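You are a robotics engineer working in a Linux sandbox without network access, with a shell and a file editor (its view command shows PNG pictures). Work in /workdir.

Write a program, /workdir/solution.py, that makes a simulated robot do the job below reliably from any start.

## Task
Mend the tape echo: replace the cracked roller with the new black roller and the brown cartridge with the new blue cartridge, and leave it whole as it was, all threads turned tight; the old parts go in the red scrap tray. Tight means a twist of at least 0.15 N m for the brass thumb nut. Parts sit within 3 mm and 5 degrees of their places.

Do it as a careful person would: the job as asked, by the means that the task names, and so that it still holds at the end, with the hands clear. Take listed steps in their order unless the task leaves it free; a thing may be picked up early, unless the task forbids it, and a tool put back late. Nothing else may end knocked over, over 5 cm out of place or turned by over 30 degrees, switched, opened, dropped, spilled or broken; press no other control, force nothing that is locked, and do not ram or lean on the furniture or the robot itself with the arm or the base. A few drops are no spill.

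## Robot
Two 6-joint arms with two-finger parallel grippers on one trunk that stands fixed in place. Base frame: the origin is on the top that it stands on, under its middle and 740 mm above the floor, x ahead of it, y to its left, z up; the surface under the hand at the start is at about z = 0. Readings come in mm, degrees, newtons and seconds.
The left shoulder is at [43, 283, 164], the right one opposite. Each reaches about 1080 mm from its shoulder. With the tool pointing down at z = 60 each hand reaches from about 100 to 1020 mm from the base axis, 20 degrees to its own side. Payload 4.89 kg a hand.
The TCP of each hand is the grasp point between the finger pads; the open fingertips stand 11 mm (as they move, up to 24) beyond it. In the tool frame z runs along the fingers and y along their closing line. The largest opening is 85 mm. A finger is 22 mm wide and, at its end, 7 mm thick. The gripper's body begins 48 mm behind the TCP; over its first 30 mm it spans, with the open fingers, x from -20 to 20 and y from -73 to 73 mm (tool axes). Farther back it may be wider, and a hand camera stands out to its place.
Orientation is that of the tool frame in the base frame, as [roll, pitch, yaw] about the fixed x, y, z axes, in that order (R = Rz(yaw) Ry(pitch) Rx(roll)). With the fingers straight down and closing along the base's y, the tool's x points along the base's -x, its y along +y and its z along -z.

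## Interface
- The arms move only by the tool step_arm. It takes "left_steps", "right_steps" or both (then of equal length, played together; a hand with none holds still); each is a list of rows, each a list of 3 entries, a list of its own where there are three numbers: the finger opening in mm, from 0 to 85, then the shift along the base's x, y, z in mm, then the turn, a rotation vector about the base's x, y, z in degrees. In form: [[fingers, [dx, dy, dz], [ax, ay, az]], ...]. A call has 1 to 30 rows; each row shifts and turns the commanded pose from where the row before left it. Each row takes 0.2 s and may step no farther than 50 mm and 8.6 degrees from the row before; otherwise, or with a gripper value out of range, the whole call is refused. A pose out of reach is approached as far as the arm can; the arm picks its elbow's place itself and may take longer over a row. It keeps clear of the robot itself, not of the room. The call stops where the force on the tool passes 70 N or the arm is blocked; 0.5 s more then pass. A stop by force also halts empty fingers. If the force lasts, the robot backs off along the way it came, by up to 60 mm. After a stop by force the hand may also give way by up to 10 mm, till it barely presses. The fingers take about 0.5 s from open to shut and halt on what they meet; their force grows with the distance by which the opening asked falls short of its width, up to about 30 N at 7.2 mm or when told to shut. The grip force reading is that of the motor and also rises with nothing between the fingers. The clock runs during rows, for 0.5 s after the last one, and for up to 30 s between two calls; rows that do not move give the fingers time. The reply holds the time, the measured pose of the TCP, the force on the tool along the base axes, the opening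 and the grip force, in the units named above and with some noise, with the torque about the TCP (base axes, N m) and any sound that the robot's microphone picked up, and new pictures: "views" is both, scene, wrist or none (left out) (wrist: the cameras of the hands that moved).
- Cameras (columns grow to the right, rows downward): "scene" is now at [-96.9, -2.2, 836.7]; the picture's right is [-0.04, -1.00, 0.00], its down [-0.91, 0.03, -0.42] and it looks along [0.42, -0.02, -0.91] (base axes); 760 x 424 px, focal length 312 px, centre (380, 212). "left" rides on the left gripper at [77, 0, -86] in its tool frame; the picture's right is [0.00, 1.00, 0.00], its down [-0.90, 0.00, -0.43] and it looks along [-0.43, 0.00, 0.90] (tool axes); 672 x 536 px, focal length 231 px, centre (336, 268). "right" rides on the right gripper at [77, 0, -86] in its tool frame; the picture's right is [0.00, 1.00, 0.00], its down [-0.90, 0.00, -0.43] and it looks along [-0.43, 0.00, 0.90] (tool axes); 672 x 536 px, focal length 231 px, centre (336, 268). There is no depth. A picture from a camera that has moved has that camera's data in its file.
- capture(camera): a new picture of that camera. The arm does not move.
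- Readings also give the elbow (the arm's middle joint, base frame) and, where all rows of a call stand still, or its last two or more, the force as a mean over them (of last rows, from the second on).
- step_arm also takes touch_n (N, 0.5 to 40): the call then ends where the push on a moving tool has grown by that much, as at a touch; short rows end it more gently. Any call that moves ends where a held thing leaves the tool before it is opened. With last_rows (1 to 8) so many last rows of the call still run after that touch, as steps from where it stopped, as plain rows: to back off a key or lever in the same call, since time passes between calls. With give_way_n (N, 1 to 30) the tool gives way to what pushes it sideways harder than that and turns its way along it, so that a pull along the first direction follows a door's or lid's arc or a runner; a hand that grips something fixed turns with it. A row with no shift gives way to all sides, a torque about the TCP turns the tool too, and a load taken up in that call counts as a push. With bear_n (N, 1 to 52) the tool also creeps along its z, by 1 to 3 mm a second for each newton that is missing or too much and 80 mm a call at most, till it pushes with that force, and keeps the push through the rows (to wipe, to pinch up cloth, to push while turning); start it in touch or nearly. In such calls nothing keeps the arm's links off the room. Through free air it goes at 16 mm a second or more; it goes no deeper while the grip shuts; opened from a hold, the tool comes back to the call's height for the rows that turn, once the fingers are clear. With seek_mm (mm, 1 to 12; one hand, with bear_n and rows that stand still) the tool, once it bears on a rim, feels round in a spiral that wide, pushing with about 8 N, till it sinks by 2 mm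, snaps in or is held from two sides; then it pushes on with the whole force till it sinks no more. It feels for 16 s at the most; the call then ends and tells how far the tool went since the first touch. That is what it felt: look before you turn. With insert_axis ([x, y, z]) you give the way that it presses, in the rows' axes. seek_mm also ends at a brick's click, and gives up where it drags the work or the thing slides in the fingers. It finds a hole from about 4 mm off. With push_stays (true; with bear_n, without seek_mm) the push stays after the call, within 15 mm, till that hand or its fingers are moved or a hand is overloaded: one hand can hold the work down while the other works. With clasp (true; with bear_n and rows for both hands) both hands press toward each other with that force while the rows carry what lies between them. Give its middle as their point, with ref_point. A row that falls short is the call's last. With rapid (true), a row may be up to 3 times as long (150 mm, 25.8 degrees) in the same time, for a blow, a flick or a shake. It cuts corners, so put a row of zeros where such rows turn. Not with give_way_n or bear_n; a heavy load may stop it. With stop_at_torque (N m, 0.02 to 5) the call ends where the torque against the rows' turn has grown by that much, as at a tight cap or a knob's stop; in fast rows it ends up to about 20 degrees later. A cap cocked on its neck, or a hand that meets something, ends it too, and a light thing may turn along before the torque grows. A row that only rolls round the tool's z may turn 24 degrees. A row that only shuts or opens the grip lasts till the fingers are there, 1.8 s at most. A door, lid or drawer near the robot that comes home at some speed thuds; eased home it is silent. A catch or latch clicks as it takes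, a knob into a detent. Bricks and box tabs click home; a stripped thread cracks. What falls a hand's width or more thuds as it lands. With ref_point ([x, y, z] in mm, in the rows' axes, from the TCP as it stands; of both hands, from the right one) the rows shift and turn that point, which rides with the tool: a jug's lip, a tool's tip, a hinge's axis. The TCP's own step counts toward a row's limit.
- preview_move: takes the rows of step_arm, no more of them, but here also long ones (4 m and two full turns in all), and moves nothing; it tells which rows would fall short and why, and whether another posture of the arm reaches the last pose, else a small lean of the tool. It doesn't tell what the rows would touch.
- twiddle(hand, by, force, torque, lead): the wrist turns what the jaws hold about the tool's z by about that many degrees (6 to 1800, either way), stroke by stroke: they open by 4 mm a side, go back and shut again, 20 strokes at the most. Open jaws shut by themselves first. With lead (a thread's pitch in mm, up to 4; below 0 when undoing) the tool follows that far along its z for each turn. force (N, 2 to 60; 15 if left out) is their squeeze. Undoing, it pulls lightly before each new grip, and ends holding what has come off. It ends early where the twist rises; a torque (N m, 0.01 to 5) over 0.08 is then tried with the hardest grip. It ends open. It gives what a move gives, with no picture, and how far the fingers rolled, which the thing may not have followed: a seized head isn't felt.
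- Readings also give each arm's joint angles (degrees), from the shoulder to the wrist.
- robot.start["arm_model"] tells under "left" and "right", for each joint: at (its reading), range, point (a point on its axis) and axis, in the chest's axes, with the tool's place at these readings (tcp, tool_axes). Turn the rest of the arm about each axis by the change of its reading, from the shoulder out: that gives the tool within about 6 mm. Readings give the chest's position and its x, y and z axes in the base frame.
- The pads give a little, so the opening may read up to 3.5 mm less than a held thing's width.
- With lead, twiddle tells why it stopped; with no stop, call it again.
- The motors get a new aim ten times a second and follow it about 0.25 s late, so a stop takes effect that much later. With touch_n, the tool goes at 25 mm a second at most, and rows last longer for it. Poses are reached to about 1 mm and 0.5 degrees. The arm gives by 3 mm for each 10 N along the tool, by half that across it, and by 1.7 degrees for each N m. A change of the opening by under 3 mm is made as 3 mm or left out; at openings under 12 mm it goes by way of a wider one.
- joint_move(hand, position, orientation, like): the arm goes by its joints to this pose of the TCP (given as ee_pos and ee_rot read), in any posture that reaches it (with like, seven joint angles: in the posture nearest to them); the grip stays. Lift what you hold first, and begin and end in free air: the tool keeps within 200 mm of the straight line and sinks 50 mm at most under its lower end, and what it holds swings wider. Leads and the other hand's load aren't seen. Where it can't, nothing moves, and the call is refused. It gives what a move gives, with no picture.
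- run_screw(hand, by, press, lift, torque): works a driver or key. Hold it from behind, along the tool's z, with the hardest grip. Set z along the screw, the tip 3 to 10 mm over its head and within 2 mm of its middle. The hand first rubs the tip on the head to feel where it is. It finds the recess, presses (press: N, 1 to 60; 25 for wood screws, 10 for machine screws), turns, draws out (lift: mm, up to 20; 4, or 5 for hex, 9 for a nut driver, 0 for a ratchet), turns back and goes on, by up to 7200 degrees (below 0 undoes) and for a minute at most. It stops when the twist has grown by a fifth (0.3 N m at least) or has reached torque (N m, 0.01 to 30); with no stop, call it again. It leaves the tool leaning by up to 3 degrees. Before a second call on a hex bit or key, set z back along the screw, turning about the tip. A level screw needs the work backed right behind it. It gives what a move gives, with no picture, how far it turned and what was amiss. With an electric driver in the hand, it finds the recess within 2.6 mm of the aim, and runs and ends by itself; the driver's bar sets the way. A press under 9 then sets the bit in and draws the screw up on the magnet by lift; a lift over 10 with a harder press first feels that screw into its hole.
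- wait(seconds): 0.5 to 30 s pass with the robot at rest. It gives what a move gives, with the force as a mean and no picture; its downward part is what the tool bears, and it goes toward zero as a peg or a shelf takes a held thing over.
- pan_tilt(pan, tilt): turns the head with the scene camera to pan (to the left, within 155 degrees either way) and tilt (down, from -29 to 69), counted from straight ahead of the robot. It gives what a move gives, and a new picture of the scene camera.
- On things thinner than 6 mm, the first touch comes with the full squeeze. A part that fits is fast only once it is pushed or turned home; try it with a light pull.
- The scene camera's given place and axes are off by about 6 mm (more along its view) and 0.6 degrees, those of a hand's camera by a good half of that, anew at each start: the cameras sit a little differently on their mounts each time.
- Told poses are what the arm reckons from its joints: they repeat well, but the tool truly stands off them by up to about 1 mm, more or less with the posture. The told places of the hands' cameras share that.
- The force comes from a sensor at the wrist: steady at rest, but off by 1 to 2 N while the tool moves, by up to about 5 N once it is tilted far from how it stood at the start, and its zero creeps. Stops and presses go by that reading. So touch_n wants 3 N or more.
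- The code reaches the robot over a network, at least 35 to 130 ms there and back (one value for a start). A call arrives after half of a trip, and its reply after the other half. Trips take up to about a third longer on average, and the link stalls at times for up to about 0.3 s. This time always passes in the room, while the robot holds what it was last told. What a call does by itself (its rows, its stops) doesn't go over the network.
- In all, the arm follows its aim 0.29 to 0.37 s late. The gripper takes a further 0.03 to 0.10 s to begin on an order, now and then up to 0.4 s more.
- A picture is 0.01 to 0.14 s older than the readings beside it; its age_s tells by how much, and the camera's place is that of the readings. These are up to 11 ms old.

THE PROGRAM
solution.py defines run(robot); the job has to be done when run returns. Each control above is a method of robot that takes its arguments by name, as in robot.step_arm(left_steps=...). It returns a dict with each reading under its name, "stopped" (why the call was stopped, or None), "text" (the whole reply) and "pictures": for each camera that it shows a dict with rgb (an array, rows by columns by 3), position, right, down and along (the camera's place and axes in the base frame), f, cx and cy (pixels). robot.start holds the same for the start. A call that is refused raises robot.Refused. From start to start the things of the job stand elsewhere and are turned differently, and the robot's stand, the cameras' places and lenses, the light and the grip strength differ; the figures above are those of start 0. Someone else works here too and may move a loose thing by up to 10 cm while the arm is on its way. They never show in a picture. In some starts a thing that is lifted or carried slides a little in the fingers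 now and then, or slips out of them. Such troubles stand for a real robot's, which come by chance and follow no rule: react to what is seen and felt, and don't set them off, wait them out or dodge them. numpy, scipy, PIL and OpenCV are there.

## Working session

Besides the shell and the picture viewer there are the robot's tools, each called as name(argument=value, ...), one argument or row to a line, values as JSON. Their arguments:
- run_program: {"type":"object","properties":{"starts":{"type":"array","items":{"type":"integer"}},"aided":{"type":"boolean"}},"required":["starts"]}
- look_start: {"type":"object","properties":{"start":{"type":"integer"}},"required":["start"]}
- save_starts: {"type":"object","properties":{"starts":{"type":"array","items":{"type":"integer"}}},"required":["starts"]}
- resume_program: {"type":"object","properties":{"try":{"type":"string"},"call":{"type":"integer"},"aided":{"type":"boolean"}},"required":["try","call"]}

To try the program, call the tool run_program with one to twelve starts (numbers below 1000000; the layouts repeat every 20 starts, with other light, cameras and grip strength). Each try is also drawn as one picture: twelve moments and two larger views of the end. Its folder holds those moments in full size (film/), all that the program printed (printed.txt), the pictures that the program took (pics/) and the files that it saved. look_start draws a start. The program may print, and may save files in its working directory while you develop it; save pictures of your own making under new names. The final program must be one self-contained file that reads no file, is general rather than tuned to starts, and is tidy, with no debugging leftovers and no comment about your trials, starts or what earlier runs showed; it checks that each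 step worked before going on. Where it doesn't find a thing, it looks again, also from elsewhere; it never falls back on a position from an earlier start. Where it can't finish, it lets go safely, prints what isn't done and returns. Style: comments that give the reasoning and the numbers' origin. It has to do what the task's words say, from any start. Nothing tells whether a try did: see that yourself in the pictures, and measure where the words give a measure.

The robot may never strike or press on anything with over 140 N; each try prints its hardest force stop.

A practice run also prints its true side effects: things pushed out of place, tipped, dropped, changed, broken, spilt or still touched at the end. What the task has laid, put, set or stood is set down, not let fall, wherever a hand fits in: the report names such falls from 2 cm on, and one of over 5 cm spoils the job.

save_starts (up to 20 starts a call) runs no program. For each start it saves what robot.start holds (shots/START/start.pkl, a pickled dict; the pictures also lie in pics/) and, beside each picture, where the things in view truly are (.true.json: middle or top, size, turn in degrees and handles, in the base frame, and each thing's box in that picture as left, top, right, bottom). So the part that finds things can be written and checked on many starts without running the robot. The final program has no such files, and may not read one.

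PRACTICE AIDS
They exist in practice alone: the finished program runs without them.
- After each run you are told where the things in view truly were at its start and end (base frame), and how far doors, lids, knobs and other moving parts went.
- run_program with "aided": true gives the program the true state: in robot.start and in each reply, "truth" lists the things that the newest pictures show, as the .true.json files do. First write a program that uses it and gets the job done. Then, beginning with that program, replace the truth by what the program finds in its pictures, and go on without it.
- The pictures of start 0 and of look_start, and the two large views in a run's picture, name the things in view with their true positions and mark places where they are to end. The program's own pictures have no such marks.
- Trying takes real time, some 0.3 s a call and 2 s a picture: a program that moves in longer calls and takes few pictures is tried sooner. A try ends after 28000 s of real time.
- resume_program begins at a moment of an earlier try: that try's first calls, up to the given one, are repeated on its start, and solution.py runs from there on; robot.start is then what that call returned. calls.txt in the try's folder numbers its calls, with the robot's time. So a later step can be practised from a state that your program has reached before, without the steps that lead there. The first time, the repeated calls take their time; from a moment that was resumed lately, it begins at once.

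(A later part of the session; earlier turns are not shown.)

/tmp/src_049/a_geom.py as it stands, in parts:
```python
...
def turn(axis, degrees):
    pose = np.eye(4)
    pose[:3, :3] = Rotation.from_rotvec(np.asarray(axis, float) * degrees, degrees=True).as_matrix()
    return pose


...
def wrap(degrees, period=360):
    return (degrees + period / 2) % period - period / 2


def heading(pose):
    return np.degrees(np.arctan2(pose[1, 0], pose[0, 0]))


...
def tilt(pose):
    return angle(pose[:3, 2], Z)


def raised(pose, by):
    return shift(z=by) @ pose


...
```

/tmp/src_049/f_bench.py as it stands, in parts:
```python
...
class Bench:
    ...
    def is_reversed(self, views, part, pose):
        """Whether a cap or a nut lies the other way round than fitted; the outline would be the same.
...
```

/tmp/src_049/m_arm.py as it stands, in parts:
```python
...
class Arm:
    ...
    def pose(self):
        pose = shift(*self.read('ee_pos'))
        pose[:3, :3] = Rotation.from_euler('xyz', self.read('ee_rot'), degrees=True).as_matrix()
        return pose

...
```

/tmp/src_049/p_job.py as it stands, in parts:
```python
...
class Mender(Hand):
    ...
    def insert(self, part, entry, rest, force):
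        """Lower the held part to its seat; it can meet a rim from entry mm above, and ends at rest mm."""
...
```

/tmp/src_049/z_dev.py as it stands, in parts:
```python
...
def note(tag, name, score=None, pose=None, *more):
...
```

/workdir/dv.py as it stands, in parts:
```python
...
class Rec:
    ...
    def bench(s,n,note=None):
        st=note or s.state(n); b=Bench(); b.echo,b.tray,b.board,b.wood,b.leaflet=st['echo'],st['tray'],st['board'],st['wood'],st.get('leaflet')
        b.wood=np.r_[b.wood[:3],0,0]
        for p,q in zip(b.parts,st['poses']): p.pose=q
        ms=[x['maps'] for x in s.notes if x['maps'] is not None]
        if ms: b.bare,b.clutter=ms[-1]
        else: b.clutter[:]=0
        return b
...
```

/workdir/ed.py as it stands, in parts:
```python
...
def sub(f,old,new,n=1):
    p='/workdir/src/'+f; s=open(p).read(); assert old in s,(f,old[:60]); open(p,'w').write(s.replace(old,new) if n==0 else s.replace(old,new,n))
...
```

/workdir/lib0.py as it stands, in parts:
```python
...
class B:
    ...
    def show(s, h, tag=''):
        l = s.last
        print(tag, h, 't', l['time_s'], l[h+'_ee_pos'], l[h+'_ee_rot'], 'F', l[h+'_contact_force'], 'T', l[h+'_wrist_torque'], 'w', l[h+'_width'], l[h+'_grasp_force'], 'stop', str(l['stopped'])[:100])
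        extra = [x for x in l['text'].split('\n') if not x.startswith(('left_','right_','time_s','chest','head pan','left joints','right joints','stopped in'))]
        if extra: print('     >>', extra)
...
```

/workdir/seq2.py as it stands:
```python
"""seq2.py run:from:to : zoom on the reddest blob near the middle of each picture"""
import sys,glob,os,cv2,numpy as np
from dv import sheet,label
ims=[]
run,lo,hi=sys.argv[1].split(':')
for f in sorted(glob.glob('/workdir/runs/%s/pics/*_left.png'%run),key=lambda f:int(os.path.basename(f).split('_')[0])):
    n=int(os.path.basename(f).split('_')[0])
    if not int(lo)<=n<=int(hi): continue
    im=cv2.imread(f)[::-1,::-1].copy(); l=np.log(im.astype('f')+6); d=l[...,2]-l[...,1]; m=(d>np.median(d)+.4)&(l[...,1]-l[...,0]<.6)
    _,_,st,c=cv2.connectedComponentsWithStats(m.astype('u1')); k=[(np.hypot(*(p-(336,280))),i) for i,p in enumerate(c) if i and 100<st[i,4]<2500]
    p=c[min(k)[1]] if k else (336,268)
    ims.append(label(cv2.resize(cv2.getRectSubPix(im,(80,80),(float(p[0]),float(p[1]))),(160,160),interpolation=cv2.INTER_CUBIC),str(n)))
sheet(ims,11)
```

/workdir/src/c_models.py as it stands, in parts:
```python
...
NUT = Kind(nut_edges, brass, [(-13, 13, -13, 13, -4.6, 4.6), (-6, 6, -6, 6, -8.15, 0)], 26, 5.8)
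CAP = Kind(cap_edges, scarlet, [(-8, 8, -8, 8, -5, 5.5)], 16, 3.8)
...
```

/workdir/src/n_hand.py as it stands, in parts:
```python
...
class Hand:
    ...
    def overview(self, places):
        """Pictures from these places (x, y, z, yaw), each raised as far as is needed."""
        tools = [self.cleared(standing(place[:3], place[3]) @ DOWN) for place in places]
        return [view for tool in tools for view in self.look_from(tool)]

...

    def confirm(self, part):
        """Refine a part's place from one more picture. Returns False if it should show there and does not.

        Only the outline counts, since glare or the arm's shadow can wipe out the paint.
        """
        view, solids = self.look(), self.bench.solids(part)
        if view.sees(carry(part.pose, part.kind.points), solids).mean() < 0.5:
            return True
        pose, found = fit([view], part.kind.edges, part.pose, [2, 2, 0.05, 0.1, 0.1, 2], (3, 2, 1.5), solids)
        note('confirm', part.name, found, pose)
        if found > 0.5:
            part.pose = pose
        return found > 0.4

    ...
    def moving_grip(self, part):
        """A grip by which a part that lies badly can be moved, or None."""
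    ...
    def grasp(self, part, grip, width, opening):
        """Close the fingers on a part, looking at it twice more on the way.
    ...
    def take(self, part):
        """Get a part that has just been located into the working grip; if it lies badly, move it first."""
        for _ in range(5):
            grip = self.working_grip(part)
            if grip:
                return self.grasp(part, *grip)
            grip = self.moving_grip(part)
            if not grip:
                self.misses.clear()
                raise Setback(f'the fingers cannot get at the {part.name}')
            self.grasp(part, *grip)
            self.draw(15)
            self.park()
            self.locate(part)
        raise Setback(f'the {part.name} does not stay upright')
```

run_program(
  starts=[40012,41104,42216,43314,44417,45500,46601,47706,48809,49913,50018,51103],
)

```text
start 40012: the program ran to its end; ended at 1040 s after 649 calls; force stops 0; side effects: none; picture: runs/049_start40012/film.png
truly, at the start (base frame, mm): green tape echo middle [189.0, 36.0, 65.0], turned -77.0 degrees; new black roller middle [215.0, 283.0, 15.0], turned 73.0 degrees; blue cartridge middle [243.0, 353.0, 16.0], turned 75.0 degrees; cream head cover middle [216.0, 42.0, 107.0], turned -77.0 degrees; brass thumb nut middle [197.0, 125.0, 122.0], turned -77.0 degrees; brass thumb nut middle [235.0, -41.0, 122.0], turned -77.0 degrees; scrap tray top [226.0, -229.0, 4.0], turned -108.0 degrees; tape echo leaflet middle [430.0, 30.0, 133.0], turned -90.0 degrees; green t-shirt middle [416.0, -347.0, 34.0], its own corners (two of the hem, then the upper outer ends) [[347.0, -347.0, 2.0], [404.0, -347.0, 1.0], [445.0, -441.0, 1.0], [357.0, -265.0, 5.0]], the middle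 of its top edge [507.0, -352.0, 2.0], 21% lying open; napkin middle [432.0, 412.0, 18.0], its own corners [[456.0, 521.0, 1.0], [412.0, 439.0, 2.0], [396.0, 280.0, 1.0], [484.0, 389.0, 1.0]], 26% lying open
truly, at the end (base frame, mm): green tape echo middle [189.0, 36.0, 65.0], turned -77.0 degrees; cream head cover middle [217.0, 42.0, 107.0], turned -77.0 degrees; brass thumb nut middle [197.0, 125.0, 122.0], turned -50.0 degrees; brass thumb nut middle [235.0, -41.0, 122.0], turned 0.0 degrees; cracked roller middle [224.0, -188.0, 11.0], turned -74.0 degrees; brown cartridge middle [225.0, -244.0, 14.0], turned -90.0 degrees; scrap tray top [226.0, -229.0, 4.0], turned -108.0 degrees; tape echo leaflet middle [430.0, 30.0, 133.0], turned -90.0 degrees
The tape echo is mended, and the old parts are in the tray.

start 41104: the program ran to its end; ended at 964 s after 623 calls; force stops 0; side effects: none; picture: runs/049_start41104/film.png
truly, at the start (base frame, mm): green tape echo middle [208.0, -31.0, 65.0], turned -79.0 degrees; new black roller middle [331.0, 163.0, 15.0], turned -176.0 degrees; blue cartridge middle [332.0, 313.0, 17.0], turned -102.0 degrees; cream head cover middle [235.0, -26.0, 107.0], turned -79.0 degrees; brass thumb nut middle [219.0, 58.0, 122.0], turned -79.0 degrees; brass thumb nut middle [251.0, -109.0, 122.0], turned -79.0 degrees; scrap tray top [331.0, -275.0, 4.0], turned -90.0 degrees; tape echo leaflet middle [580.0, -20.0, 133.0], turned -90.0 degrees; green t-shirt middle [566.0, -397.0, 34.0], its own corners (two of the hem, then the upper outer ends) [[497.0, -397.0, 2.0], [554.0, -397.0, 1.0], [594.0, -491.0, 1.0], [507.0, -315.0, 5.0]], the middle of its top edge [657.0, -403.0, 2.0], 21%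 lying open; napkin middle [582.0, 362.0, 18.0], its own corners [[606.0, 471.0, 1.0], [562.0, 389.0, 2.0], [546.0, 230.0, 1.0], [634.0, 339.0, 1.0]], 26% lying open; spares board middle [345.0, 232.0, 4.0], turned -87.0 degrees
truly, at the end (base frame, mm): green tape echo middle [207.0, -31.0, 65.0], turned -79.0 degrees; cream head cover middle [235.0, -25.0, 107.0], turned -80.0 degrees; brass thumb nut middle [219.0, 58.0, 122.0], turned 21.0 degrees; brass thumb nut middle [251.0, -109.0, 122.0], turned 68.0 degrees; cracked roller middle [311.0, -236.0, 11.0], turned -74.0 degrees; brown cartridge middle [320.0, -292.0, 14.0], turned -90.0 degrees; scrap tray top [331.0, -276.0, 4.0], turned -90.0 degrees
The tape echo is mended, and the old parts are in the tray.

start 42216: the program ran to its end; ended at 1024 s after 649 calls; force stops 0; side effects: none; picture: runs/049_start42216/film.png
truly, at the start (base frame, mm): green tape echo middle [183.0, 46.0, 65.0], turned -88.0 degrees; new black roller middle [194.0, 260.0, 15.0], turned -3.0 degrees; blue cartridge middle [215.0, 355.0, 18.0], turned -16.0 degrees; cream head cover middle [211.0, 47.0, 107.0], turned -88.0 degrees; brass thumb nut middle [208.0, 132.0, 122.0], turned -88.0 degrees; brass thumb nut middle [215.0, -38.0, 122.0], turned -88.0 degrees; scrap tray top [222.0, -210.0, 4.0], turned -101.0 degrees; tape echo leaflet middle [435.0, 0.0, 133.0], turned -89.0 degrees; napkin middle [432.0, 412.0, 18.0], its own corners [[456.0, 521.0, 1.0], [412.0, 439.0, 2.0], [396.0, 280.0, 1.0], [484.0, 389.0, 1.0]], 26% lying open
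truly, at the end (base frame, mm): green tape echo middle [183.0, 46.0, 65.0], turned -87.0 degrees; cream head cover middle [212.0, 47.0, 107.0], turned -88.0 degrees; brass thumb nut middle [207.0, 132.0, 122.0], turned 30.0 degrees; brass thumb nut middle [215.0, -38.0, 122.0], turned -36.0 degrees; cracked roller middle [223.0, -173.0, 11.0], turned -72.0 degrees; brown cartridge middle [224.0, -236.0, 14.0], turned -75.0 degrees; scrap tray top [222.0, -210.0, 4.0], turned -101.0 degrees; tape echo leaflet middle [435.0, 0.0, 133.0], turned -89.0 degrees
The tape echo is mended, and the old parts are in the tray.

start 43314: the program ran to its end; ended at 1309 s after 868 calls; force stops 0; side effects: none; picture: runs/049_start43314/film.png
truly, at the start (base frame, mm): green tape echo middle [249.0, -13.0, 65.0], turned -95.0 degrees; new black roller middle [250.0, 185.0, 15.0], turned -90.0 degrees; blue cartridge middle [202.0, 284.0, 18.0], turned 34.0 degrees; cream head cover middle [277.0, -15.0, 107.0], turned -95.0 degrees; brass thumb nut middle [285.0, 69.0, 122.0], turned -95.0 degrees; brass thumb nut middle [269.0, -100.0, 122.0], turned -95.0 degrees; scrap tray top [254.0, -271.0, 4.0], turned -92.0 degrees; tape echo leaflet middle [480.0, -20.0, 133.0], turned -90.0 degrees; napkin middle [482.0, 362.0, 18.0], its own corners [[506.0, 471.0, 1.0], [462.0, 389.0, 2.0], [446.0, 230.0, 1.0], [534.0, 339.0, 1.0]], 26% lying open; green t-shirt middle [466.0, -397.0, 34.0], its own corners (two of the hem, then the upper outer ends) [[397.0, -397.0, 2.0], [454.0, -397.0, 1.0], [494.0, -491.0, 1.0], [407.0, -315.0, 5.0]], the middle of its top edge [557.0, -403.0, 2.0], 21% lying open
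truly, at the end (base frame, mm): green tape echo middle [249.0, -12.0, 65.0], turned -95.0 degrees; cream head cover middle [277.0, -14.0, 107.0], turned -95.0 degrees; brass thumb nut middle [285.0, 70.0, 122.0], turned -41.0 degrees; brass thumb nut middle [269.0, -100.0, 122.0], turned -53.0 degrees; cracked roller middle [266.0, -236.0, 11.0], turned -73.0 degrees; brown cartridge middle [241.0, -292.0, 14.0], turned -90.0 degrees; scrap tray top [254.0, -271.0, 4.0], turned -92.0 degrees; tape echo leaflet middle [480.0, -20.0, 133.0], turned -90.0 degrees
Trying again: stopped in row 11 (left hand): the held thing left the tool; the commanded pose is now the measured one.
Trying again: the red cap does not stay upright.
Trying again: stopped in row 12 (left hand): the held thing left the tool; the commanded pose is now the measured one.
The tape echo is mended, and the old parts are in the tray.

start 44417: the program ran to its end; ended at 1142 s after 693 calls; force stops 0; side effects: none; picture: runs/049_start44417/film.png
truly, at the start (base frame, mm): green tape echo middle [233.0, 85.0, 65.0], turned -84.0 degrees; new black roller middle [301.0, 282.0, 13.0], turned -121.0 degrees; blue cartridge middle [262.0, 357.0, 18.0], turned -102.0 degrees; cream head cover middle [261.0, 88.0, 107.0], turned -84.0 degrees; brass thumb nut middle [252.0, 173.0, 122.0], turned -84.0 degrees; brass thumb nut middle [269.0, 4.0, 122.0], turned -84.0 degrees; scrap tray top [264.0, -176.0, 4.0], turned -118.0 degrees; tape echo leaflet middle [482.0, 68.0, 133.0], turned -90.0 degrees; napkin middle [482.0, 462.0, 18.0], its own corners [[506.0, 571.0, 1.0], [462.0, 489.0, 2.0], [446.0, 330.0, 1.0], [534.0, 439.0, 1.0]], 26% lying open; green t-shirt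 middle [466.0, -297.0, 34.0], its own corners (two of the hem, then the upper outer ends) [[397.0, -297.0, 2.0], [454.0, -297.0, 1.0], [494.0, -391.0, 1.0], [407.0, -215.0, 5.0]], the middle of its top edge [557.0, -303.0, 2.0], 21% lying open
truly, at the end (base frame, mm): green tape echo middle [233.0, 86.0, 65.0], turned -84.0 degrees; cream head cover middle [260.0, 89.0, 107.0], turned -84.0 degrees; brass thumb nut middle [252.0, 173.0, 122.0], turned -98.0 degrees; brass thumb nut middle [269.0, 4.0, 122.0], turned 27.0 degrees; cracked roller middle [272.0, -132.0, 11.0], turned -43.0 degrees; brown cartridge middle [249.0, -188.0, 14.0], turned -90.0 degrees; scrap tray top [264.0, -176.0, 4.0], turned -118.0 degrees; tape echo leaflet middle [482.0, 68.0, 133.0], turned -90.0 degrees
The tape echo is mended, and the old parts are in the tray.

start 45500: the program ran to its end; ended at 1037 s after 633 calls; force stops 0; side effects: none; picture: runs/049_start45500/film.png
truly, at the start (base frame, mm): green tape echo middle [259.0, 18.0, 65.0], turned -96.0 degrees; new black roller middle [379.0, 260.0, 15.0], turned -101.0 degrees; blue cartridge middle [300.0, 354.0, 17.0], turned -74.0 degrees; cream head cover middle [287.0, 15.0, 107.0], turned -96.0 degrees; brass thumb nut middle [296.0, 99.0, 122.0], turned -96.0 degrees; brass thumb nut middle [277.0, -70.0, 122.0], turned -96.0 degrees; scrap tray top [314.0, -225.0, 4.0], turned -99.0 degrees; green t-shirt middle [566.0, -347.0, 34.0], its own corners (two of the hem, then the upper outer ends) [[497.0, -347.0, 2.0], [554.0, -347.0, 1.0], [594.0, -441.0, 1.0], [507.0, -265.0, 5.0]], the middle of its top edge [657.0, -353.0, 2.0], 21% lying open; napkin middle [582.0,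 412.0, 18.0], its own corners [[606.0, 521.0, 1.0], [562.0, 439.0, 2.0], [546.0, 280.0, 1.0], [634.0, 389.0, 1.0]], 26% lying open; tape echo leaflet middle [580.0, 30.0, 133.0], turned -90.0 degrees; red scrap tray middle [314.0, -225.0, 13.0], turned -99.0 degrees; spares board middle [347.0, 288.0, 4.0], turned -97.0 degrees
truly, at the end (base frame, mm): green tape echo middle [259.0, 18.0, 65.0], turned -96.0 degrees; cream head cover middle [286.0, 14.0, 107.0], turned -96.0 degrees; brass thumb nut middle [296.0, 99.0, 122.0], turned -71.0 degrees; brass thumb nut middle [277.0, -70.0, 122.0], turned -52.0 degrees; cracked roller middle [320.0, -188.0, 11.0], turned -118.0 degrees; brown cartridge middle [296.0, -244.0, 14.0], turned -90.0 degrees; scrap tray top [314.0, -225.0, 4.0], turned -99.0 degrees
The tape echo is mended, and the old parts are in the tray.

start 46601: the program ran to its end; ended at 915 s after 598 calls; force stops 0; side effects: none; picture: runs/049_start46601/film.png
truly, at the start (base frame, mm): green tape echo middle [268.0, -62.0, 65.0], turned -102.0 degrees; new black roller middle [335.0, 162.0, 15.0], turned 32.0 degrees; blue cartridge middle [316.0, 256.0, 18.0], turned -9.0 degrees; cream head cover middle [295.0, -68.0, 107.0], turned -102.0 degrees; brass thumb nut middle [313.0, 15.0, 122.0], turned -102.0 degrees; brass thumb nut middle [277.0, -151.0, 122.0], turned -102.0 degrees; scrap tray top [255.0, -328.0, 4.0], turned -89.0 degrees; tape echo leaflet middle [530.0, -70.0, 133.0], turned -90.0 degrees; green t-shirt middle [516.0, -447.0, 34.0], its own corners (two of the hem, then the upper outer ends) [[447.0, -447.0, 2.0], [504.0, -447.0, 1.0], [545.0, -541.0, 1.0], [457.0, -365.0, 5.0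]], the middle of its top edge [607.0, -452.0, 2.0], 21% lying open; red scrap tray middle [255.0, -328.0, 13.0], turned -89.0 degrees; napkin middle [532.0, 312.0, 18.0], its own corners [[556.0, 421.0, 1.0], [512.0, 339.0, 2.0], [496.0, 180.0, 1.0], [584.0, 289.0, 1.0]], 26% lying open
truly, at the end (base frame, mm): green tape echo middle [268.0, -62.0, 65.0], turned -102.0 degrees; cream head cover middle [295.0, -67.0, 107.0], turned -102.0 degrees; brass thumb nut middle [313.0, 15.0, 122.0], turned -94.0 degrees; brass thumb nut middle [277.0, -151.0, 122.0], turned -49.0 degrees; cracked roller middle [273.0, -293.0, 11.0], turned -89.0 degrees; brown cartridge middle [256.0, -348.0, 14.0], turned -90.0 degrees; scrap tray top [255.0, -328.0, 4.0], turned -89.0 degrees
The tape echo is mended, and the old parts are in the tray.

start 47706: the program ran to its end; ended at 936 s after 626 calls; force stops 0; side effects: none; picture: runs/049_start47706/film.png
truly, at the start (base frame, mm): green tape echo middle [184.0, -76.0, 65.0], turned -97.0 degrees; new black roller middle [275.0, 169.0, 13.0], turned 20.0 degrees; blue cartridge middle [350.0, 256.0, 18.0], turned 15.0 degrees; cream head cover middle [212.0, -79.0, 107.0], turned -97.0 degrees; brass thumb nut middle [222.0, 5.0, 122.0], turned -97.0 degrees; brass thumb nut middle [202.0, -163.0, 122.0], turned -97.0 degrees; scrap tray top [307.0, -325.0, 4.0], turned -78.0 degrees; green t-shirt middle [516.0, -447.0, 34.0], its own corners (two of the hem, then the upper outer ends) [[447.0, -447.0, 2.0], [504.0, -447.0, 1.0], [545.0, -541.0, 1.0], [457.0, -365.0, 5.0]], the middle of its top edge [607.0, -452.0, 2.0], 21% lying open; tape echo leaflet middle [533.0, -65.0, 133.0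], turned -90.0 degrees; red scrap tray middle [307.0, -325.0, 13.0], turned -78.0 degrees; napkin middle [532.0, 312.0, 18.0], its own corners [[556.0, 421.0, 1.0], [512.0, 339.0, 2.0], [496.0, 180.0, 1.0], [584.0, 289.0, 1.0]], 26% lying open
truly, at the end (base frame, mm): green tape echo middle [184.0, -76.0, 65.0], turned -97.0 degrees; cream head cover middle [212.0, -79.0, 107.0], turned -97.0 degrees; brass thumb nut middle [222.0, 6.0, 122.0], turned -56.0 degrees; brass thumb nut middle [202.0, -163.0, 122.0], turned -37.0 degrees; cracked roller middle [312.0, -284.0, 11.0], turned -104.0 degrees; brown cartridge middle [304.0, -348.0, 14.0], turned -75.0 degrees; scrap tray top [307.0, -326.0, 4.0], turned -78.0 degrees
The tape echo is mended, and the old parts are in the tray.

start 48809: the program ran to its end; ended at 989 s after 628 calls; force stops 0; side effects: none; picture: runs/049_start48809/film.png
truly, at the start (base frame, mm): green tape echo middle [242.0, -60.0, 65.0], turned -88.0 degrees; new black roller middle [408.0, 124.0, 15.0], turned -78.0 degrees; blue cartridge middle [393.0, 232.0, 18.0], turned 169.0 degrees; cream head cover middle [270.0, -59.0, 107.0], turned -88.0 degrees; brass thumb nut middle [267.0, 26.0, 122.0], turned -88.0 degrees; brass thumb nut middle [273.0, -144.0, 122.0], turned -88.0 degrees; scrap tray top [380.0, -319.0, 4.0], turned -105.0 degrees; tape echo leaflet middle [633.0, -78.0, 133.0], turned -91.0 degrees; green t-shirt middle [616.0, -447.0, 34.0], its own corners (two of the hem, then the upper outer ends) [[547.0, -447.0, 2.0], [604.0, -447.0, 1.0], [645.0, -541.0, 1.0], [557.0, -365.0, 5.0]], the middle of its top edge [707.0, -452.0, 2.0], 21% lying open; spares board middle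 [370.0, 178.0, 4.0], turned -96.0 degrees; napkin middle [632.0, 312.0, 18.0], its own corners [[656.0, 421.0, 1.0], [612.0, 339.0, 2.0], [596.0, 180.0, 1.0], [684.0, 289.0, 1.0]], 26% lying open; red scrap tray middle [380.0, -319.0, 13.0], turned -105.0 degrees
truly, at the end (base frame, mm): green tape echo middle [242.0, -60.0, 65.0], turned -88.0 degrees; cream head cover middle [270.0, -60.0, 107.0], turned -88.0 degrees; brass thumb nut middle [267.0, 26.0, 122.0], turned -44.0 degrees; brass thumb nut middle [273.0, -144.0, 122.0], turned -18.0 degrees; cracked roller middle [343.0, -348.0, 11.0], turned -50.0 degrees; brown cartridge middle [391.0, -301.0, 14.0], turned -90.0 degrees; scrap tray top [380.0, -319.0, 4.0], turned -105.0 degrees
The tape echo is mended, and the old parts are in the tray.

start 49913: the program ran to its end; ended at 958 s after 623 calls; force stops 0; side effects: none; picture: runs/049_start49913/film.png
truly, at the start (base frame, mm): green tape echo middle [199.0, -3.0, 65.0], turned -87.0 degrees; new black roller middle [254.0, 168.0, 15.0], turned -36.0 degrees; blue cartridge middle [356.0, 171.0, 17.0], turned 103.0 degrees; cream head cover middle [227.0, -1.0, 107.0], turned -87.0 degrees; brass thumb nut middle [223.0, 84.0, 122.0], turned -87.0 degrees; brass thumb nut middle [231.0, -86.0, 122.0], turned -87.0 degrees; scrap tray top [343.0, -252.0, 4.0], turned -87.0 degrees; green t-shirt middle [516.0, -397.0, 34.0], its own corners (two of the hem, then the upper outer ends) [[447.0, -397.0, 2.0], [504.0, -397.0, 1.0], [544.0, -491.0, 1.0], [457.0, -315.0, 5.0]], the middle of its top edge [607.0, -403.0, 2.0], 21% lying open; tape echo leaflet middle [536.0, -46.0, 133.0], turned -91.0 degrees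; napkin middle [532.0, 362.0, 18.0], its own corners [[556.0, 471.0, 1.0], [512.0, 389.0, 2.0], [496.0, 230.0, 1.0], [584.0, 339.0, 1.0]], 26% lying open; red scrap tray middle [343.0, -252.0, 13.0], turned -87.0 degrees; spares board middle [300.0, 230.0, 4.0], turned -90.0 degrees
truly, at the end (base frame, mm): green tape echo middle [199.0, -3.0, 65.0], turned -87.0 degrees; cream head cover middle [226.0, -1.0, 107.0], turned -88.0 degrees; brass thumb nut middle [223.0, 84.0, 122.0], turned 33.0 degrees; brass thumb nut middle [231.0, -86.0, 122.0], turned 12.0 degrees; cracked roller middle [344.0, -212.0, 11.0], turned -74.0 degrees; brown cartridge middle [329.0, -277.0, 14.0], turned -90.0 degrees; scrap tray top [343.0, -252.0, 4.0], turned -87.0 degrees
The tape echo is mended, and the old parts are in the tray.

start 50018: the program ran to its end; ended at 971 s after 641 calls; force stops 0; side effects: none; picture: runs/049_start50018/film.png
truly, at the start (base frame, mm): green tape echo middle [195.0, -53.0, 65.0], turned -91.0 degrees; new black roller middle [300.0, 125.0, 15.0], turned 27.0 degrees; blue cartridge middle [312.0, 230.0, 18.0], turned -74.0 degrees; cream head cover middle [223.0, -53.0, 107.0], turned -91.0 degrees; brass thumb nut middle [224.0, 32.0, 122.0], turned -91.0 degrees; brass thumb nut middle [221.0, -138.0, 122.0], turned -91.0 degrees; scrap tray top [324.0, -300.0, 4.0], turned -101.0 degrees; tape echo leaflet middle [532.0, -110.0, 133.0], turned -91.0 degrees; green t-shirt middle [516.0, -447.0, 34.0], its own corners (two of the hem, then the upper outer ends) [[447.0, -447.0, 2.0], [504.0, -447.0, 1.0], [545.0, -541.0, 1.0], [457.0, -365.0, 5.0]], the middle of its top edge [607.0, -452.0, 2.0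], 21% lying open; napkin middle [532.0, 312.0, 18.0], its own corners [[556.0, 421.0, 1.0], [512.0, 339.0, 2.0], [496.0, 180.0, 1.0], [584.0, 289.0, 1.0]], 26% lying open; red scrap tray middle [324.0, -300.0, 13.0], turned -101.0 degrees
truly, at the end (base frame, mm): green tape echo middle [195.0, -52.0, 65.0], turned -91.0 degrees; cream head cover middle [223.0, -54.0, 107.0], turned -91.0 degrees; brass thumb nut middle [224.0, 32.0, 122.0], turned -90.0 degrees; brass thumb nut middle [221.0, -138.0, 122.0], turned 30.0 degrees; cracked roller middle [318.0, -259.0, 11.0], turned -89.0 degrees; brown cartridge middle [328.0, -324.0, 14.0], turned -90.0 degrees; scrap tray top [324.0, -300.0, 4.0], turned -101.0 degrees
The tape echo is mended, and the old parts are in the tray.

start 51103: the program ran to its end; ended at 1018 s after 618 calls; force stops 0; side effects: none; picture: runs/049_start51103/film.png
truly, at the start (base frame, mm): green tape echo middle [286.0, 31.0, 65.0], turned -93.0 degrees; new black roller middle [402.0, 259.0, 15.0], turned 96.0 degrees; blue cartridge middle [322.0, 325.0, 18.0], turned -105.0 degrees; cream head cover middle [314.0, 30.0, 107.0], turned -93.0 degrees; brass thumb nut middle [318.0, 115.0, 122.0], turned -93.0 degrees; brass thumb nut middle [310.0, -55.0, 122.0], turned -93.0 degrees; scrap tray top [323.0, -228.0, 4.0], turned -117.0 degrees; napkin middle [582.0, 412.0, 18.0], its own corners [[606.0, 521.0, 1.0], [562.0, 439.0, 2.0], [546.0, 280.0, 1.0], [634.0, 389.0, 1.0]], 26% lying open; green t-shirt middle [566.0, -347.0, 34.0], its own corners (two of the hem, then the upper outer ends) [[497.0, -347.0, 2.0], [554.0, -347.0, 1.0], [594.0, -441.0, 1.0], [507.0, -265.0, 5.0]], the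 middle of its top edge [657.0, -353.0, 2.0], 21% lying open; tape echo leaflet middle [585.0, 51.0, 133.0], turned -90.0 degrees; spares board middle [351.0, 285.0, 4.0], turned -86.0 degrees; red scrap tray middle [323.0, -228.0, 13.0], turned -117.0 degrees
truly, at the end (base frame, mm): green tape echo middle [286.0, 31.0, 65.0], turned -93.0 degrees; cream head cover middle [314.0, 31.0, 107.0], turned -93.0 degrees; brass thumb nut middle [318.0, 115.0, 122.0], turned -47.0 degrees; brass thumb nut middle [310.0, -55.0, 122.0], turned -46.0 degrees; cracked roller middle [327.0, -188.0, 11.0], turned -104.0 degrees; brown cartridge middle [313.0, -244.0, 14.0], turned -90.0 degrees; scrap tray top [323.0, -228.0, 4.0], turned -117.0 degrees; tape echo leaflet middle [585.0, 51.0, 133.0], turned -90.0 degrees
The tape echo is mended, and the old parts are in the tray.
```

```bash
cd /workdir; cat deck.py; python3 deck.py runs/049_*; cp v/a.png v/b.png; ls runs/049_start43314/pics | grep left.png | cut -d_ -f1 | sort -n | tr '\n' ' '; python3 seq2.py 049_start43314:250:680
```

```text
"""deck.py runs...: the last picture of the open deck, and the last of the tray"""
from dv import *
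import json
E={}
for d in sorted(glob.glob('/workdir/runs/03[0-9]_*')+glob.glob('/workdir/runs/04[0-2]_*')):
    k=int(d.split('start')[1])%20
    if k not in E and os.path.exists(d+'/rec.pkl'):
        xs=[x['echo'] for x in Rec(os.path.basename(d)).notes if x['tag']=='calibrate' and x['score']>.65]
        if xs: E[k]=xs[-1]
ims=[]
for run in sys.argv[1:]:
    run=os.path.basename(run); e=E[int(run.split('start')[1])%20]
    for f in sorted(glob.glob('/workdir/runs/%s/pics/*_left.png'%run),key=lambda f:-int(os.path.basename(f).split('_')[0])):
        j=json.load(open(f[:-3]+'json')); im=cv2.imread(f)
        pos=np.array(j['position'] if 'position' in j else j['camera']['position'],float)
        if norm(pos-carry(e,(28,0,200)))>190: continue
        pic=dict(j,rgb=im[...,::-1]); pic.setdefault('f',231); v=View(pic,np.eye(4))
        P=carry(e,[(28+x,32+y,100) for x in(-17,17) for y in(-19,19)]); cap=carry(e,[(11,-38,107)])
        if not v.sees(np.vstack([P,cap]),border=25).all(): continue
        c=v.pick(v.rgb,v.project(P)[None])[0]; r=v.pick(v.rgb,v.project(cap)[None])[0,0]
        if (c[:,2]>c[:,0]*1.0).sum()>=2 and r[0]>1.2*r[1]:
            m=v.project(carry(e,(22,0,95))); ims.append(label(cv2.resize(cv2.getRectSubPix(im,(300,300),(float(m[0]),float(m[1])))[::-1,::-1],(330,330)),run[9:]+' '+os.path.basename(f)[:3])); break
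    else: print('none',run)
sheet(ims,5)
000 009 012 016 020 024 027 030 034 037 041 045 049 052 056 060 065 069 071 126 130 133 136 140 143 145 195 198 201 204 209 213 215 229 232 235 238 243 247 249 261 265 268 271 276 279 281 288 297 300 303 306 310 315 318 320 324 334 337 340 343 348 351 353 363 366 369 372 377 381 383 395 398 404 407 409 421 424 430 433 435 447 450 457 460 462 474 477 483 486 488 500 503 508 511 517 520 522 534 537 542 545 547 552 563 566 569 572 575 578 581 586 590 592 605 608 613 616 618 626 635 638 641 644 647 652 655 657 670 673 678 681 683 688 695 698 701 704 710 713 715 724 727 730 733 738 741 743 749 756 759 762 765 770 773 775 779 788 791 794 798 800 828 831 834 837 842 846 848 853 860 863 866 869 871 900 903 906 909 912 915 918 921 
```

View /workdir/v/b.png

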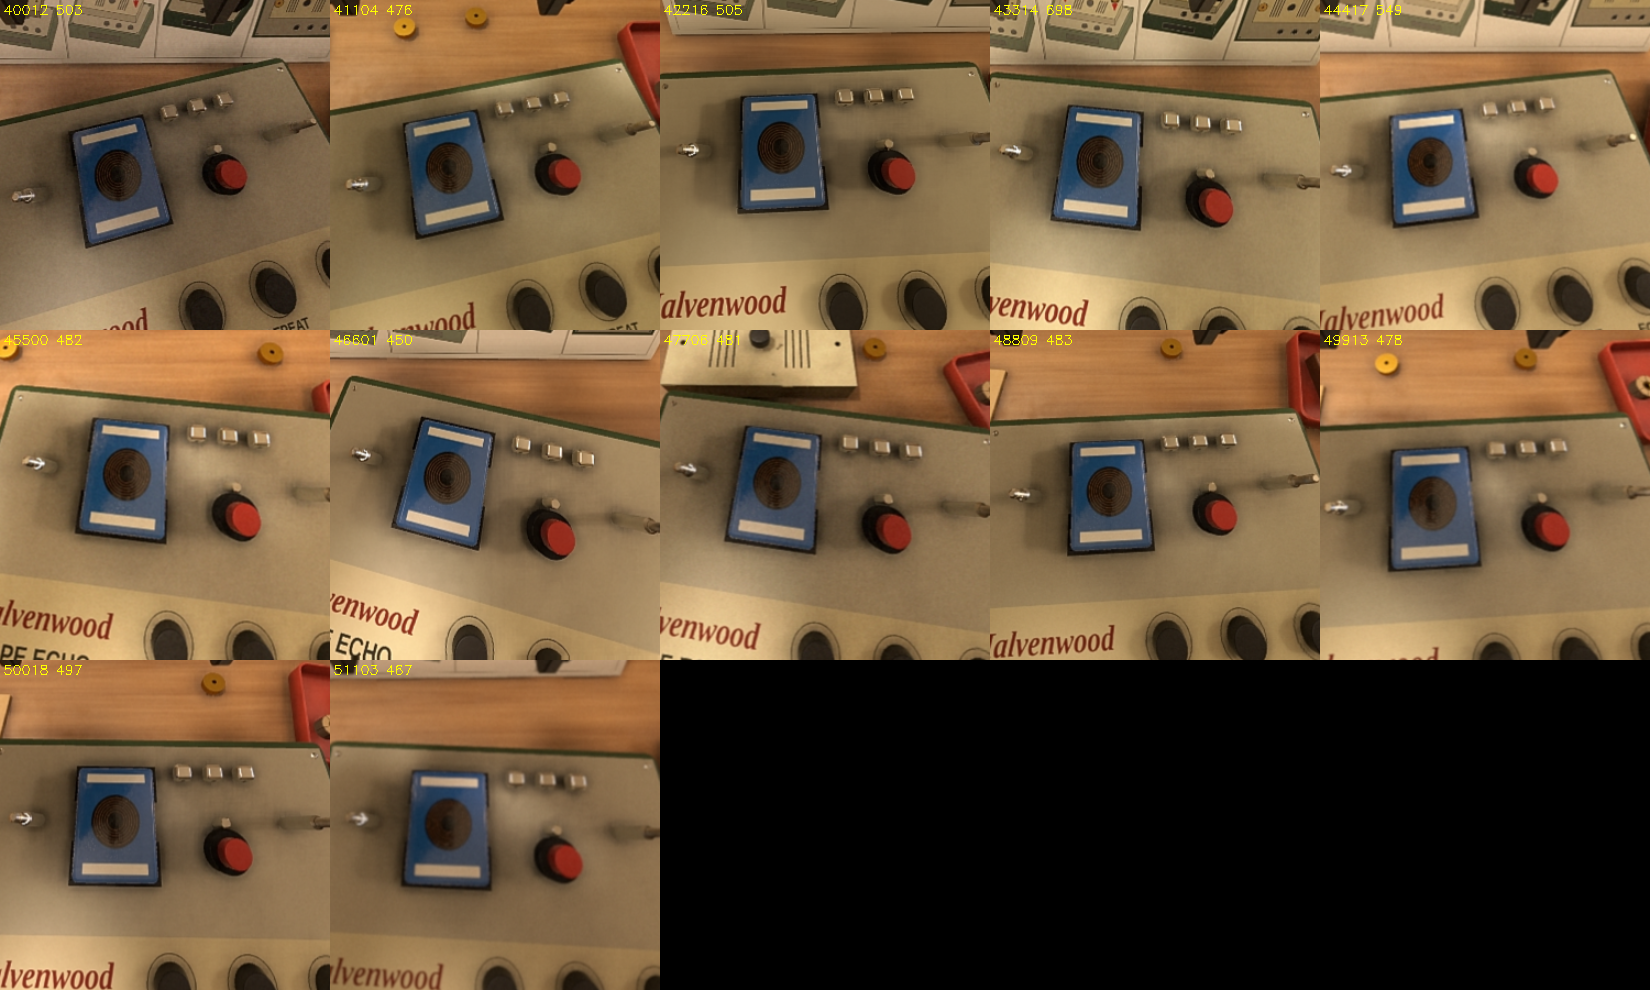

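View /workdir/v/a.png

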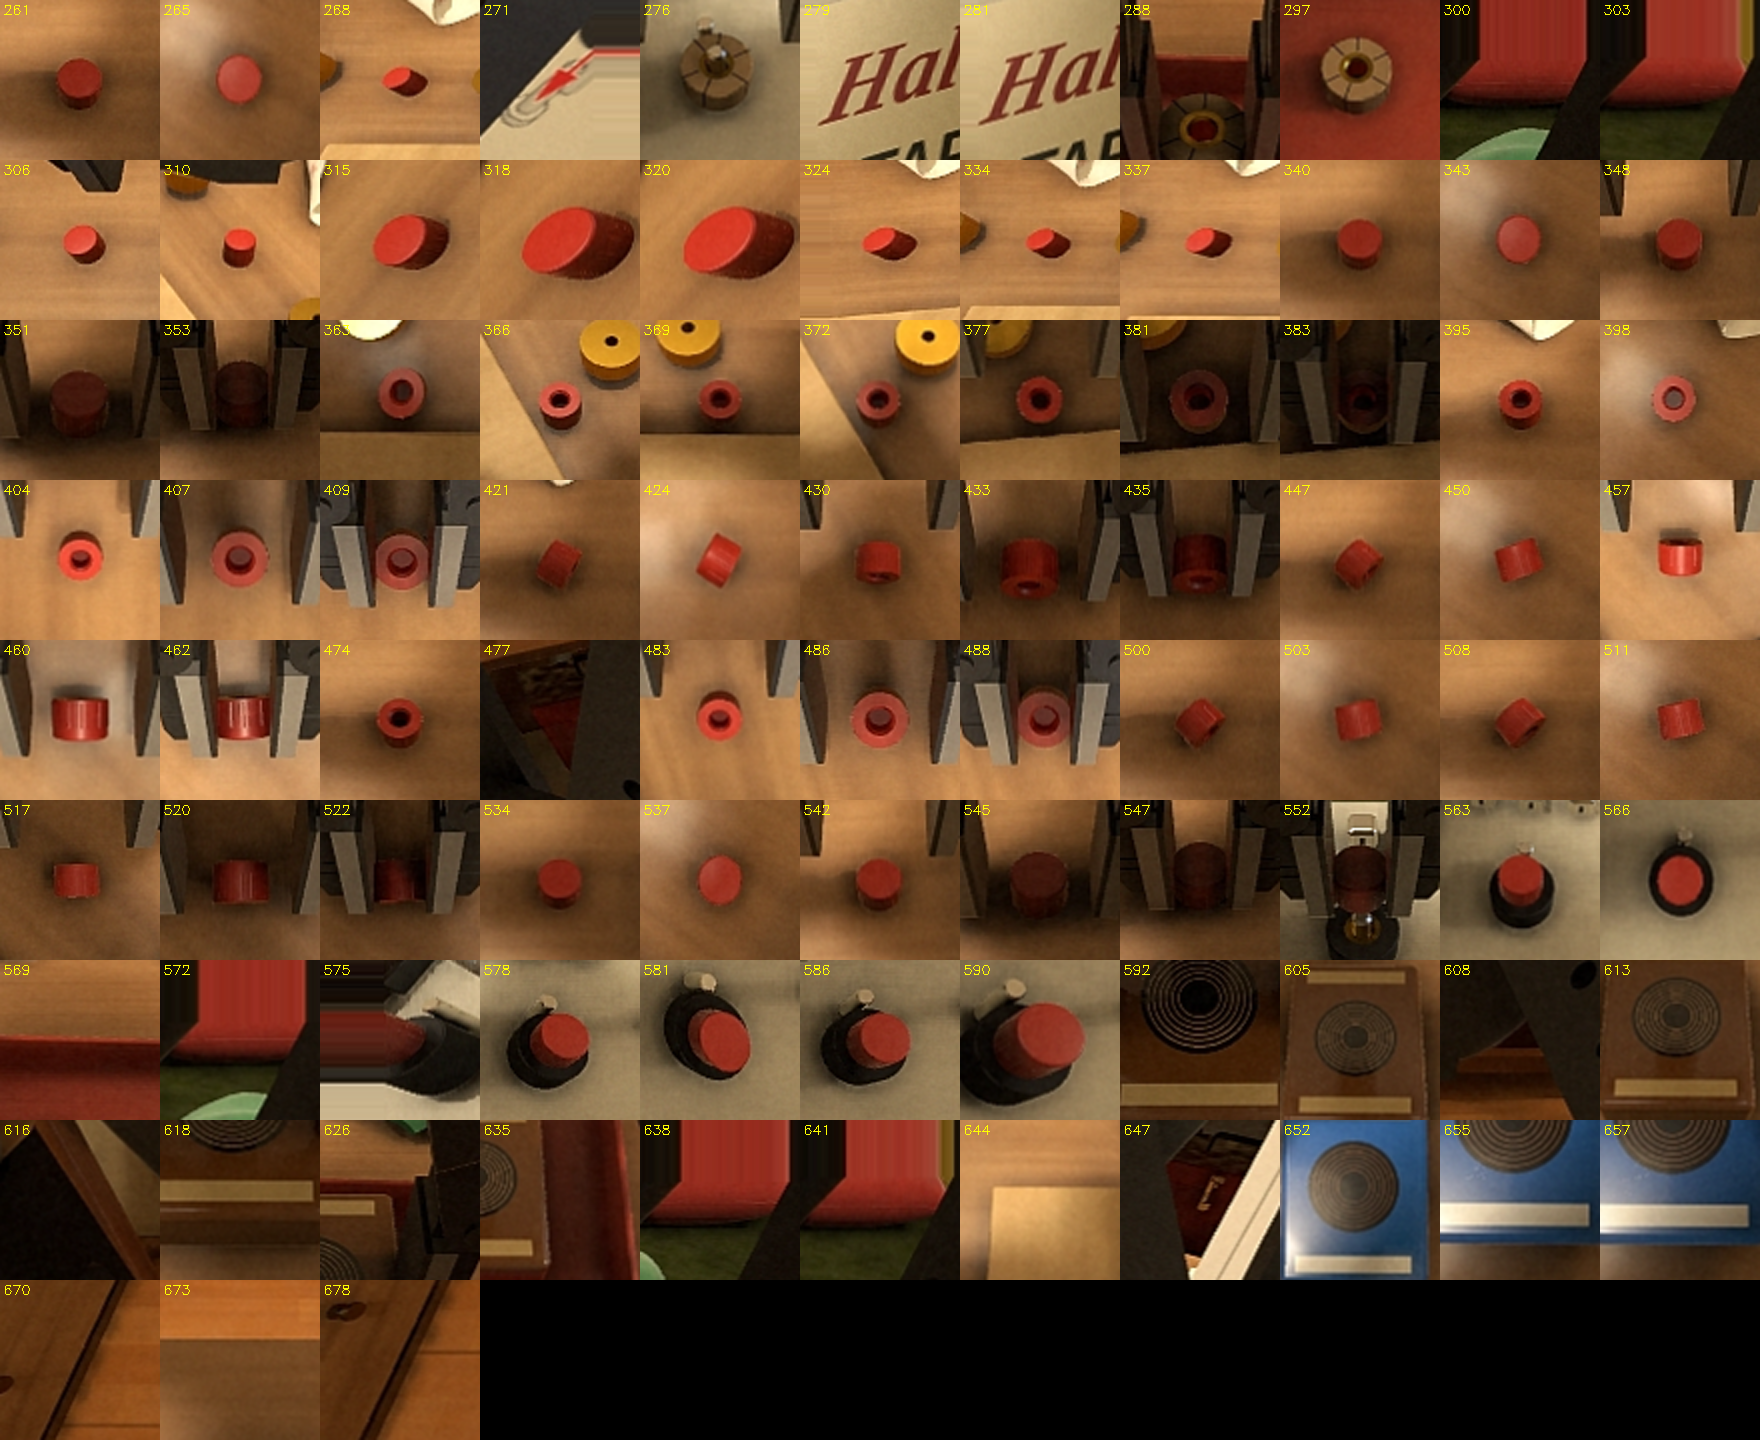

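```bash
cd /workdir; cat drop.py; cat build.sh; cat src/z_dev.py | head -90; cat lg.sh; grep -n "def heading" -A4 src/a_geom.py; grep -n "def standing" -A4 src/a_geom.py
```

```text
# ======== development only: open the fingers in mid carry, to practise recovery ========
_travel = Hand.travel
def _travel2(s, goal, opening=None):
    if 'rng' not in _S:
        _S['rng'] = np.random.default_rng(int(abs(s.arm.robot.start['left_ee_pos'][0] * 10 + s.arm.robot.start['right_ee_pos'][1] * 1000))); _S['drops'] = 0
        _S['quiet'] = True
    rng = _S['rng']
    if s.held and _S['drops'] < 6:
        path = s.route(goal, opening)
        if len(path) > 9 and rng.random() < 0.33 and s.arm.can_follow(path):
            k = int(rng.integers(1, len(path) - 2)); _S['drops'] += 1
            w = min(85, float(s.arm.read('width')) + 14)
            note('DROP', s.held.name, 0, path[k] @ s.hold)
            s.arm.run(path[:k + 2], [0.] * k + [w] * 2); s.arm.fingers(w)
            s.arm.grip = 1.
            raise Setback('DROP')
    return _travel(s, goal, opening)
Hand.travel = _travel2
_run2 = run
def run(robot):
    _run2(robot)
    L = open('log.txt').read().splitlines()
    builtins.print(_S['drops'], 'drops;', [l[6:150] for l in L if l.startswith('PRINT') and 'again' not in l], sum('Trying' in l for l in L), 'retries')
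#!/bin/bash
# build.sh [final | extra.py]
cd /workdir
if [ "$1" = final ]; then cat src/[a-y]_*.py | grep -v '^ *note(' > solution.py; else cat src/[a-z]_*.py $1 > solution.py; fi
python3 -m py_compile solution.py && wc -l solution.py


# ======== development only ========
import pickle, time, traceback, builtins
np.set_printoptions(precision=2, suppress=True, linewidth=200)
_S = dict(log=None, robot=None)
def _say(*a): builtins.print(*a, file=_S['log'], flush=True)
def print(*a):
    _say('PRINT', *a)
    if not _S.get('quiet'): builtins.print(*a)
def note(tag, name, score=None, pose=None, *more):
    r = _S['robot']; s = ''
    if pose is not None:
        s = '%s tilt %.1f yaw %.1f' % (pose[:3, 3].round(1), tilt(pose), heading(pose))
        key = {'echo': 'green tape', 'red cap': 'roller cap', 'new roller': 'black roller'}.get(name, name.split()[-1] if 'nut' in name else name)
        ts = [t for t in (r.truth or []) if key in t['name'] and 'centre' in t]
        if ts:
            off = {'nut': -1.6, 'cover': -20.4, 'green tape': 65, 'roller cap': .5}.get(key, 0)
            c = carry(pose, off * Z); t = min(ts, key=lambda t: norm(t['centre'] - c))
            s += ' | err %s t%s y%s' % ((c - t['centre']).round(1), t['tilt'], t['yaw'])
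    m = _S['mender']; b = m.bench
    if r.f: pickle.dump(('note', dict(tag=tag, name=name, score=score, pose=pose, n=r.n), dict(echo=b.echo, tray=b.tray, board=b.board, leaflet=b.leaflet, wood=b.wood, poses=[p.pose for p in b.parts],
        mount=m.arm.mount, held=m.held and m.held.name, hold=m.hold, maps=(b.bare, b.clutter) if tag == 'done' else None)), r.f); r.f.flush()
    _say('  *', r.n, tag, name, '' if score is None else '%.2f' % score, s, *[np.round(m, 2) for m in more])
class _Rec:
    def __init__(s, robot):
        s.r = robot; s.start = robot.start; s.Refused = robot.Refused; s.n = 0; s.truth = robot.start.get('truth'); s.f = open('rec.pkl', 'wb')
        s.keep('start', {}, robot.start)
    def keep(s, name, k, r):
        if s.f:
            r = dict(r); r['pictures'] = {c: {a: b for a, b in p.items() if a != 'rgb'} for c, p in (r.get('pictures') or {}).items()}
            pickle.dump((name, k, r), s.f); s.f.flush()
    def __getattr__(s, name):
        def call(**k):
            s.n += 1
            try: r = getattr(s.r, name)(**k)
            except s.Refused as e:
                _say(s.n, name, 'REFUSED', e); s.keep(name, k, {'refused': str(e)}); raise
            s.keep(name, k, r)
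            if name == 'capture': s.truth = r.get('truth')
            elif name == 'preview_move':
                if 'fall short' in r['text']: _say(s.n, 'preview', r['text'][:200].replace('\n', ' '))
            else:
                h = 'right' if 'right_steps' in k or k.get('hand') == 'right' else 'left'
                ex = [x[:110] for x in r['text'].split('\n') if not x.startswith(('left_', 'right_', 'time_s', 'chest', 'head pan', 'left joints', 'right joints', 'stopped in', 'left elbow', 'right elbow'))]
                _say(s.n, 't%.0f' % r['time_s'], name[:4], len(k.get(h + '_steps', ())), *['%s=%s' % (a, b) for a, b in k.items() if 'steps' not in a], r[h + '_ee_pos'], r[h + '_ee_rot'], 'F', r[h + '_contact_force'], 'w', r[h + '_width'], (r['stopped'] or '')[:90], *ex)
            return r
        return call
_init = Mender.__init__
def _init2(s, robot): _init(s, robot); _S['mender'] = s
Mender.__init__ = _init2
_run = run
def run(robot):
    _S['log'] = _S['log'] or open('log.txt', 'w'); _S['robot'] = _Rec(robot); t = time.process_time()
    try: _run(_S['robot'])
    except Exception: print(traceback.format_exc()[-900:])
    _say('cpu', time.process_time() - t)
#!/bin/bash
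# lg.sh run [from to]: compact log
sed -e 's/stopped in row \([0-9]*\) (left hand): /R\1 /' -e 's/the force on the tool changed by as much as was asked.*/TOUCH/' -e 's/\[-\?1\(80\.0\|79\.[0-9]\), -\?0\.[0-9], \([-0-9.]*\)\]/y\2/' -e 's/, /,/g' -e 's/preview left hand would fall short: row [0-9,]* (row/pv/' -e 's/; short by.*//' -e 's/  */ /g' -e 's/ tilt 0.0//' /workdir/runs/$1/log.txt | awk -v a=${2:-0} -v b=${3:-99999} '{n=($1=="*")?$2:$1; if(n+0>0) c=n+0; p=($2=="pv"); if(c>=a&&c<=b&&!(p&&q)) print; q=p}' | cut -c1-170
63:def heading(pose):
64-    return np.degrees(np.arctan2(pose[1, 0], pose[0, 0]))
65-
66-
67-def standing(point, yaw=0.):
67:def standing(point, yaw=0.):
68-    return shift(*point) @ turn(Z, yaw)
69-
70-
71-def tilt(pose):
```

```bash
cd /workdir; cat > /tmp/e.py <<'E'
import sys; sys.path.insert(0,'/workdir')
from ed import *
sub('n_hand.py','''    def confirm(self, part):''','''    def look_at_ends(self, part):
        """Tell which way round a cap or a nut lies on its side; from above, its bore does not show."""
        along = heading(part.pose @ turn(Y, -90))
        views = self.overview([(*raised(part.pose, 45)[:3, 3], wrap(along + way)) for way in (0, 180)])
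        if self.bench.is_reversed(views, part, part.pose):
            part.pose = part.pose @ turn(X, 180)
        note('ends', part.name, len(views), part.pose, part.pose[:3, 2])

    def confirm(self, part):''')
sub('n_hand.py','''                return self.grasp(part, *grip)
            grip = self.moving_grip(part)''','''                return self.grasp(part, *grip)
            if part.kind in (CAP, NUT) and 60 < tilt(part.pose) < 120:
                self.look_at_ends(part)
            grip = self.moving_grip(part)''')
E
python3 /tmp/e.py
sed -e 's/if s.held and _S\[.drops.\] < 6:/if s.held and s.held.kind is CAP and _S["drops"] < 3:/' -e 's/rng.random() < 0.33/rng.random() < 0.7/' drop.py > dropcap.py
cat >> dropcap.py <<'E'
_steps = Mender.steps
Mender.steps = lambda s: _steps(s)[:9]
E
./build.sh dropcap.py; grep -n "def wrap" -A3 src/a_geom.py
```

```text
2138 solution.py
59:def wrap(degrees, period=360):
60-    return (degrees + period / 2) % period - period / 2
61-
62-
```

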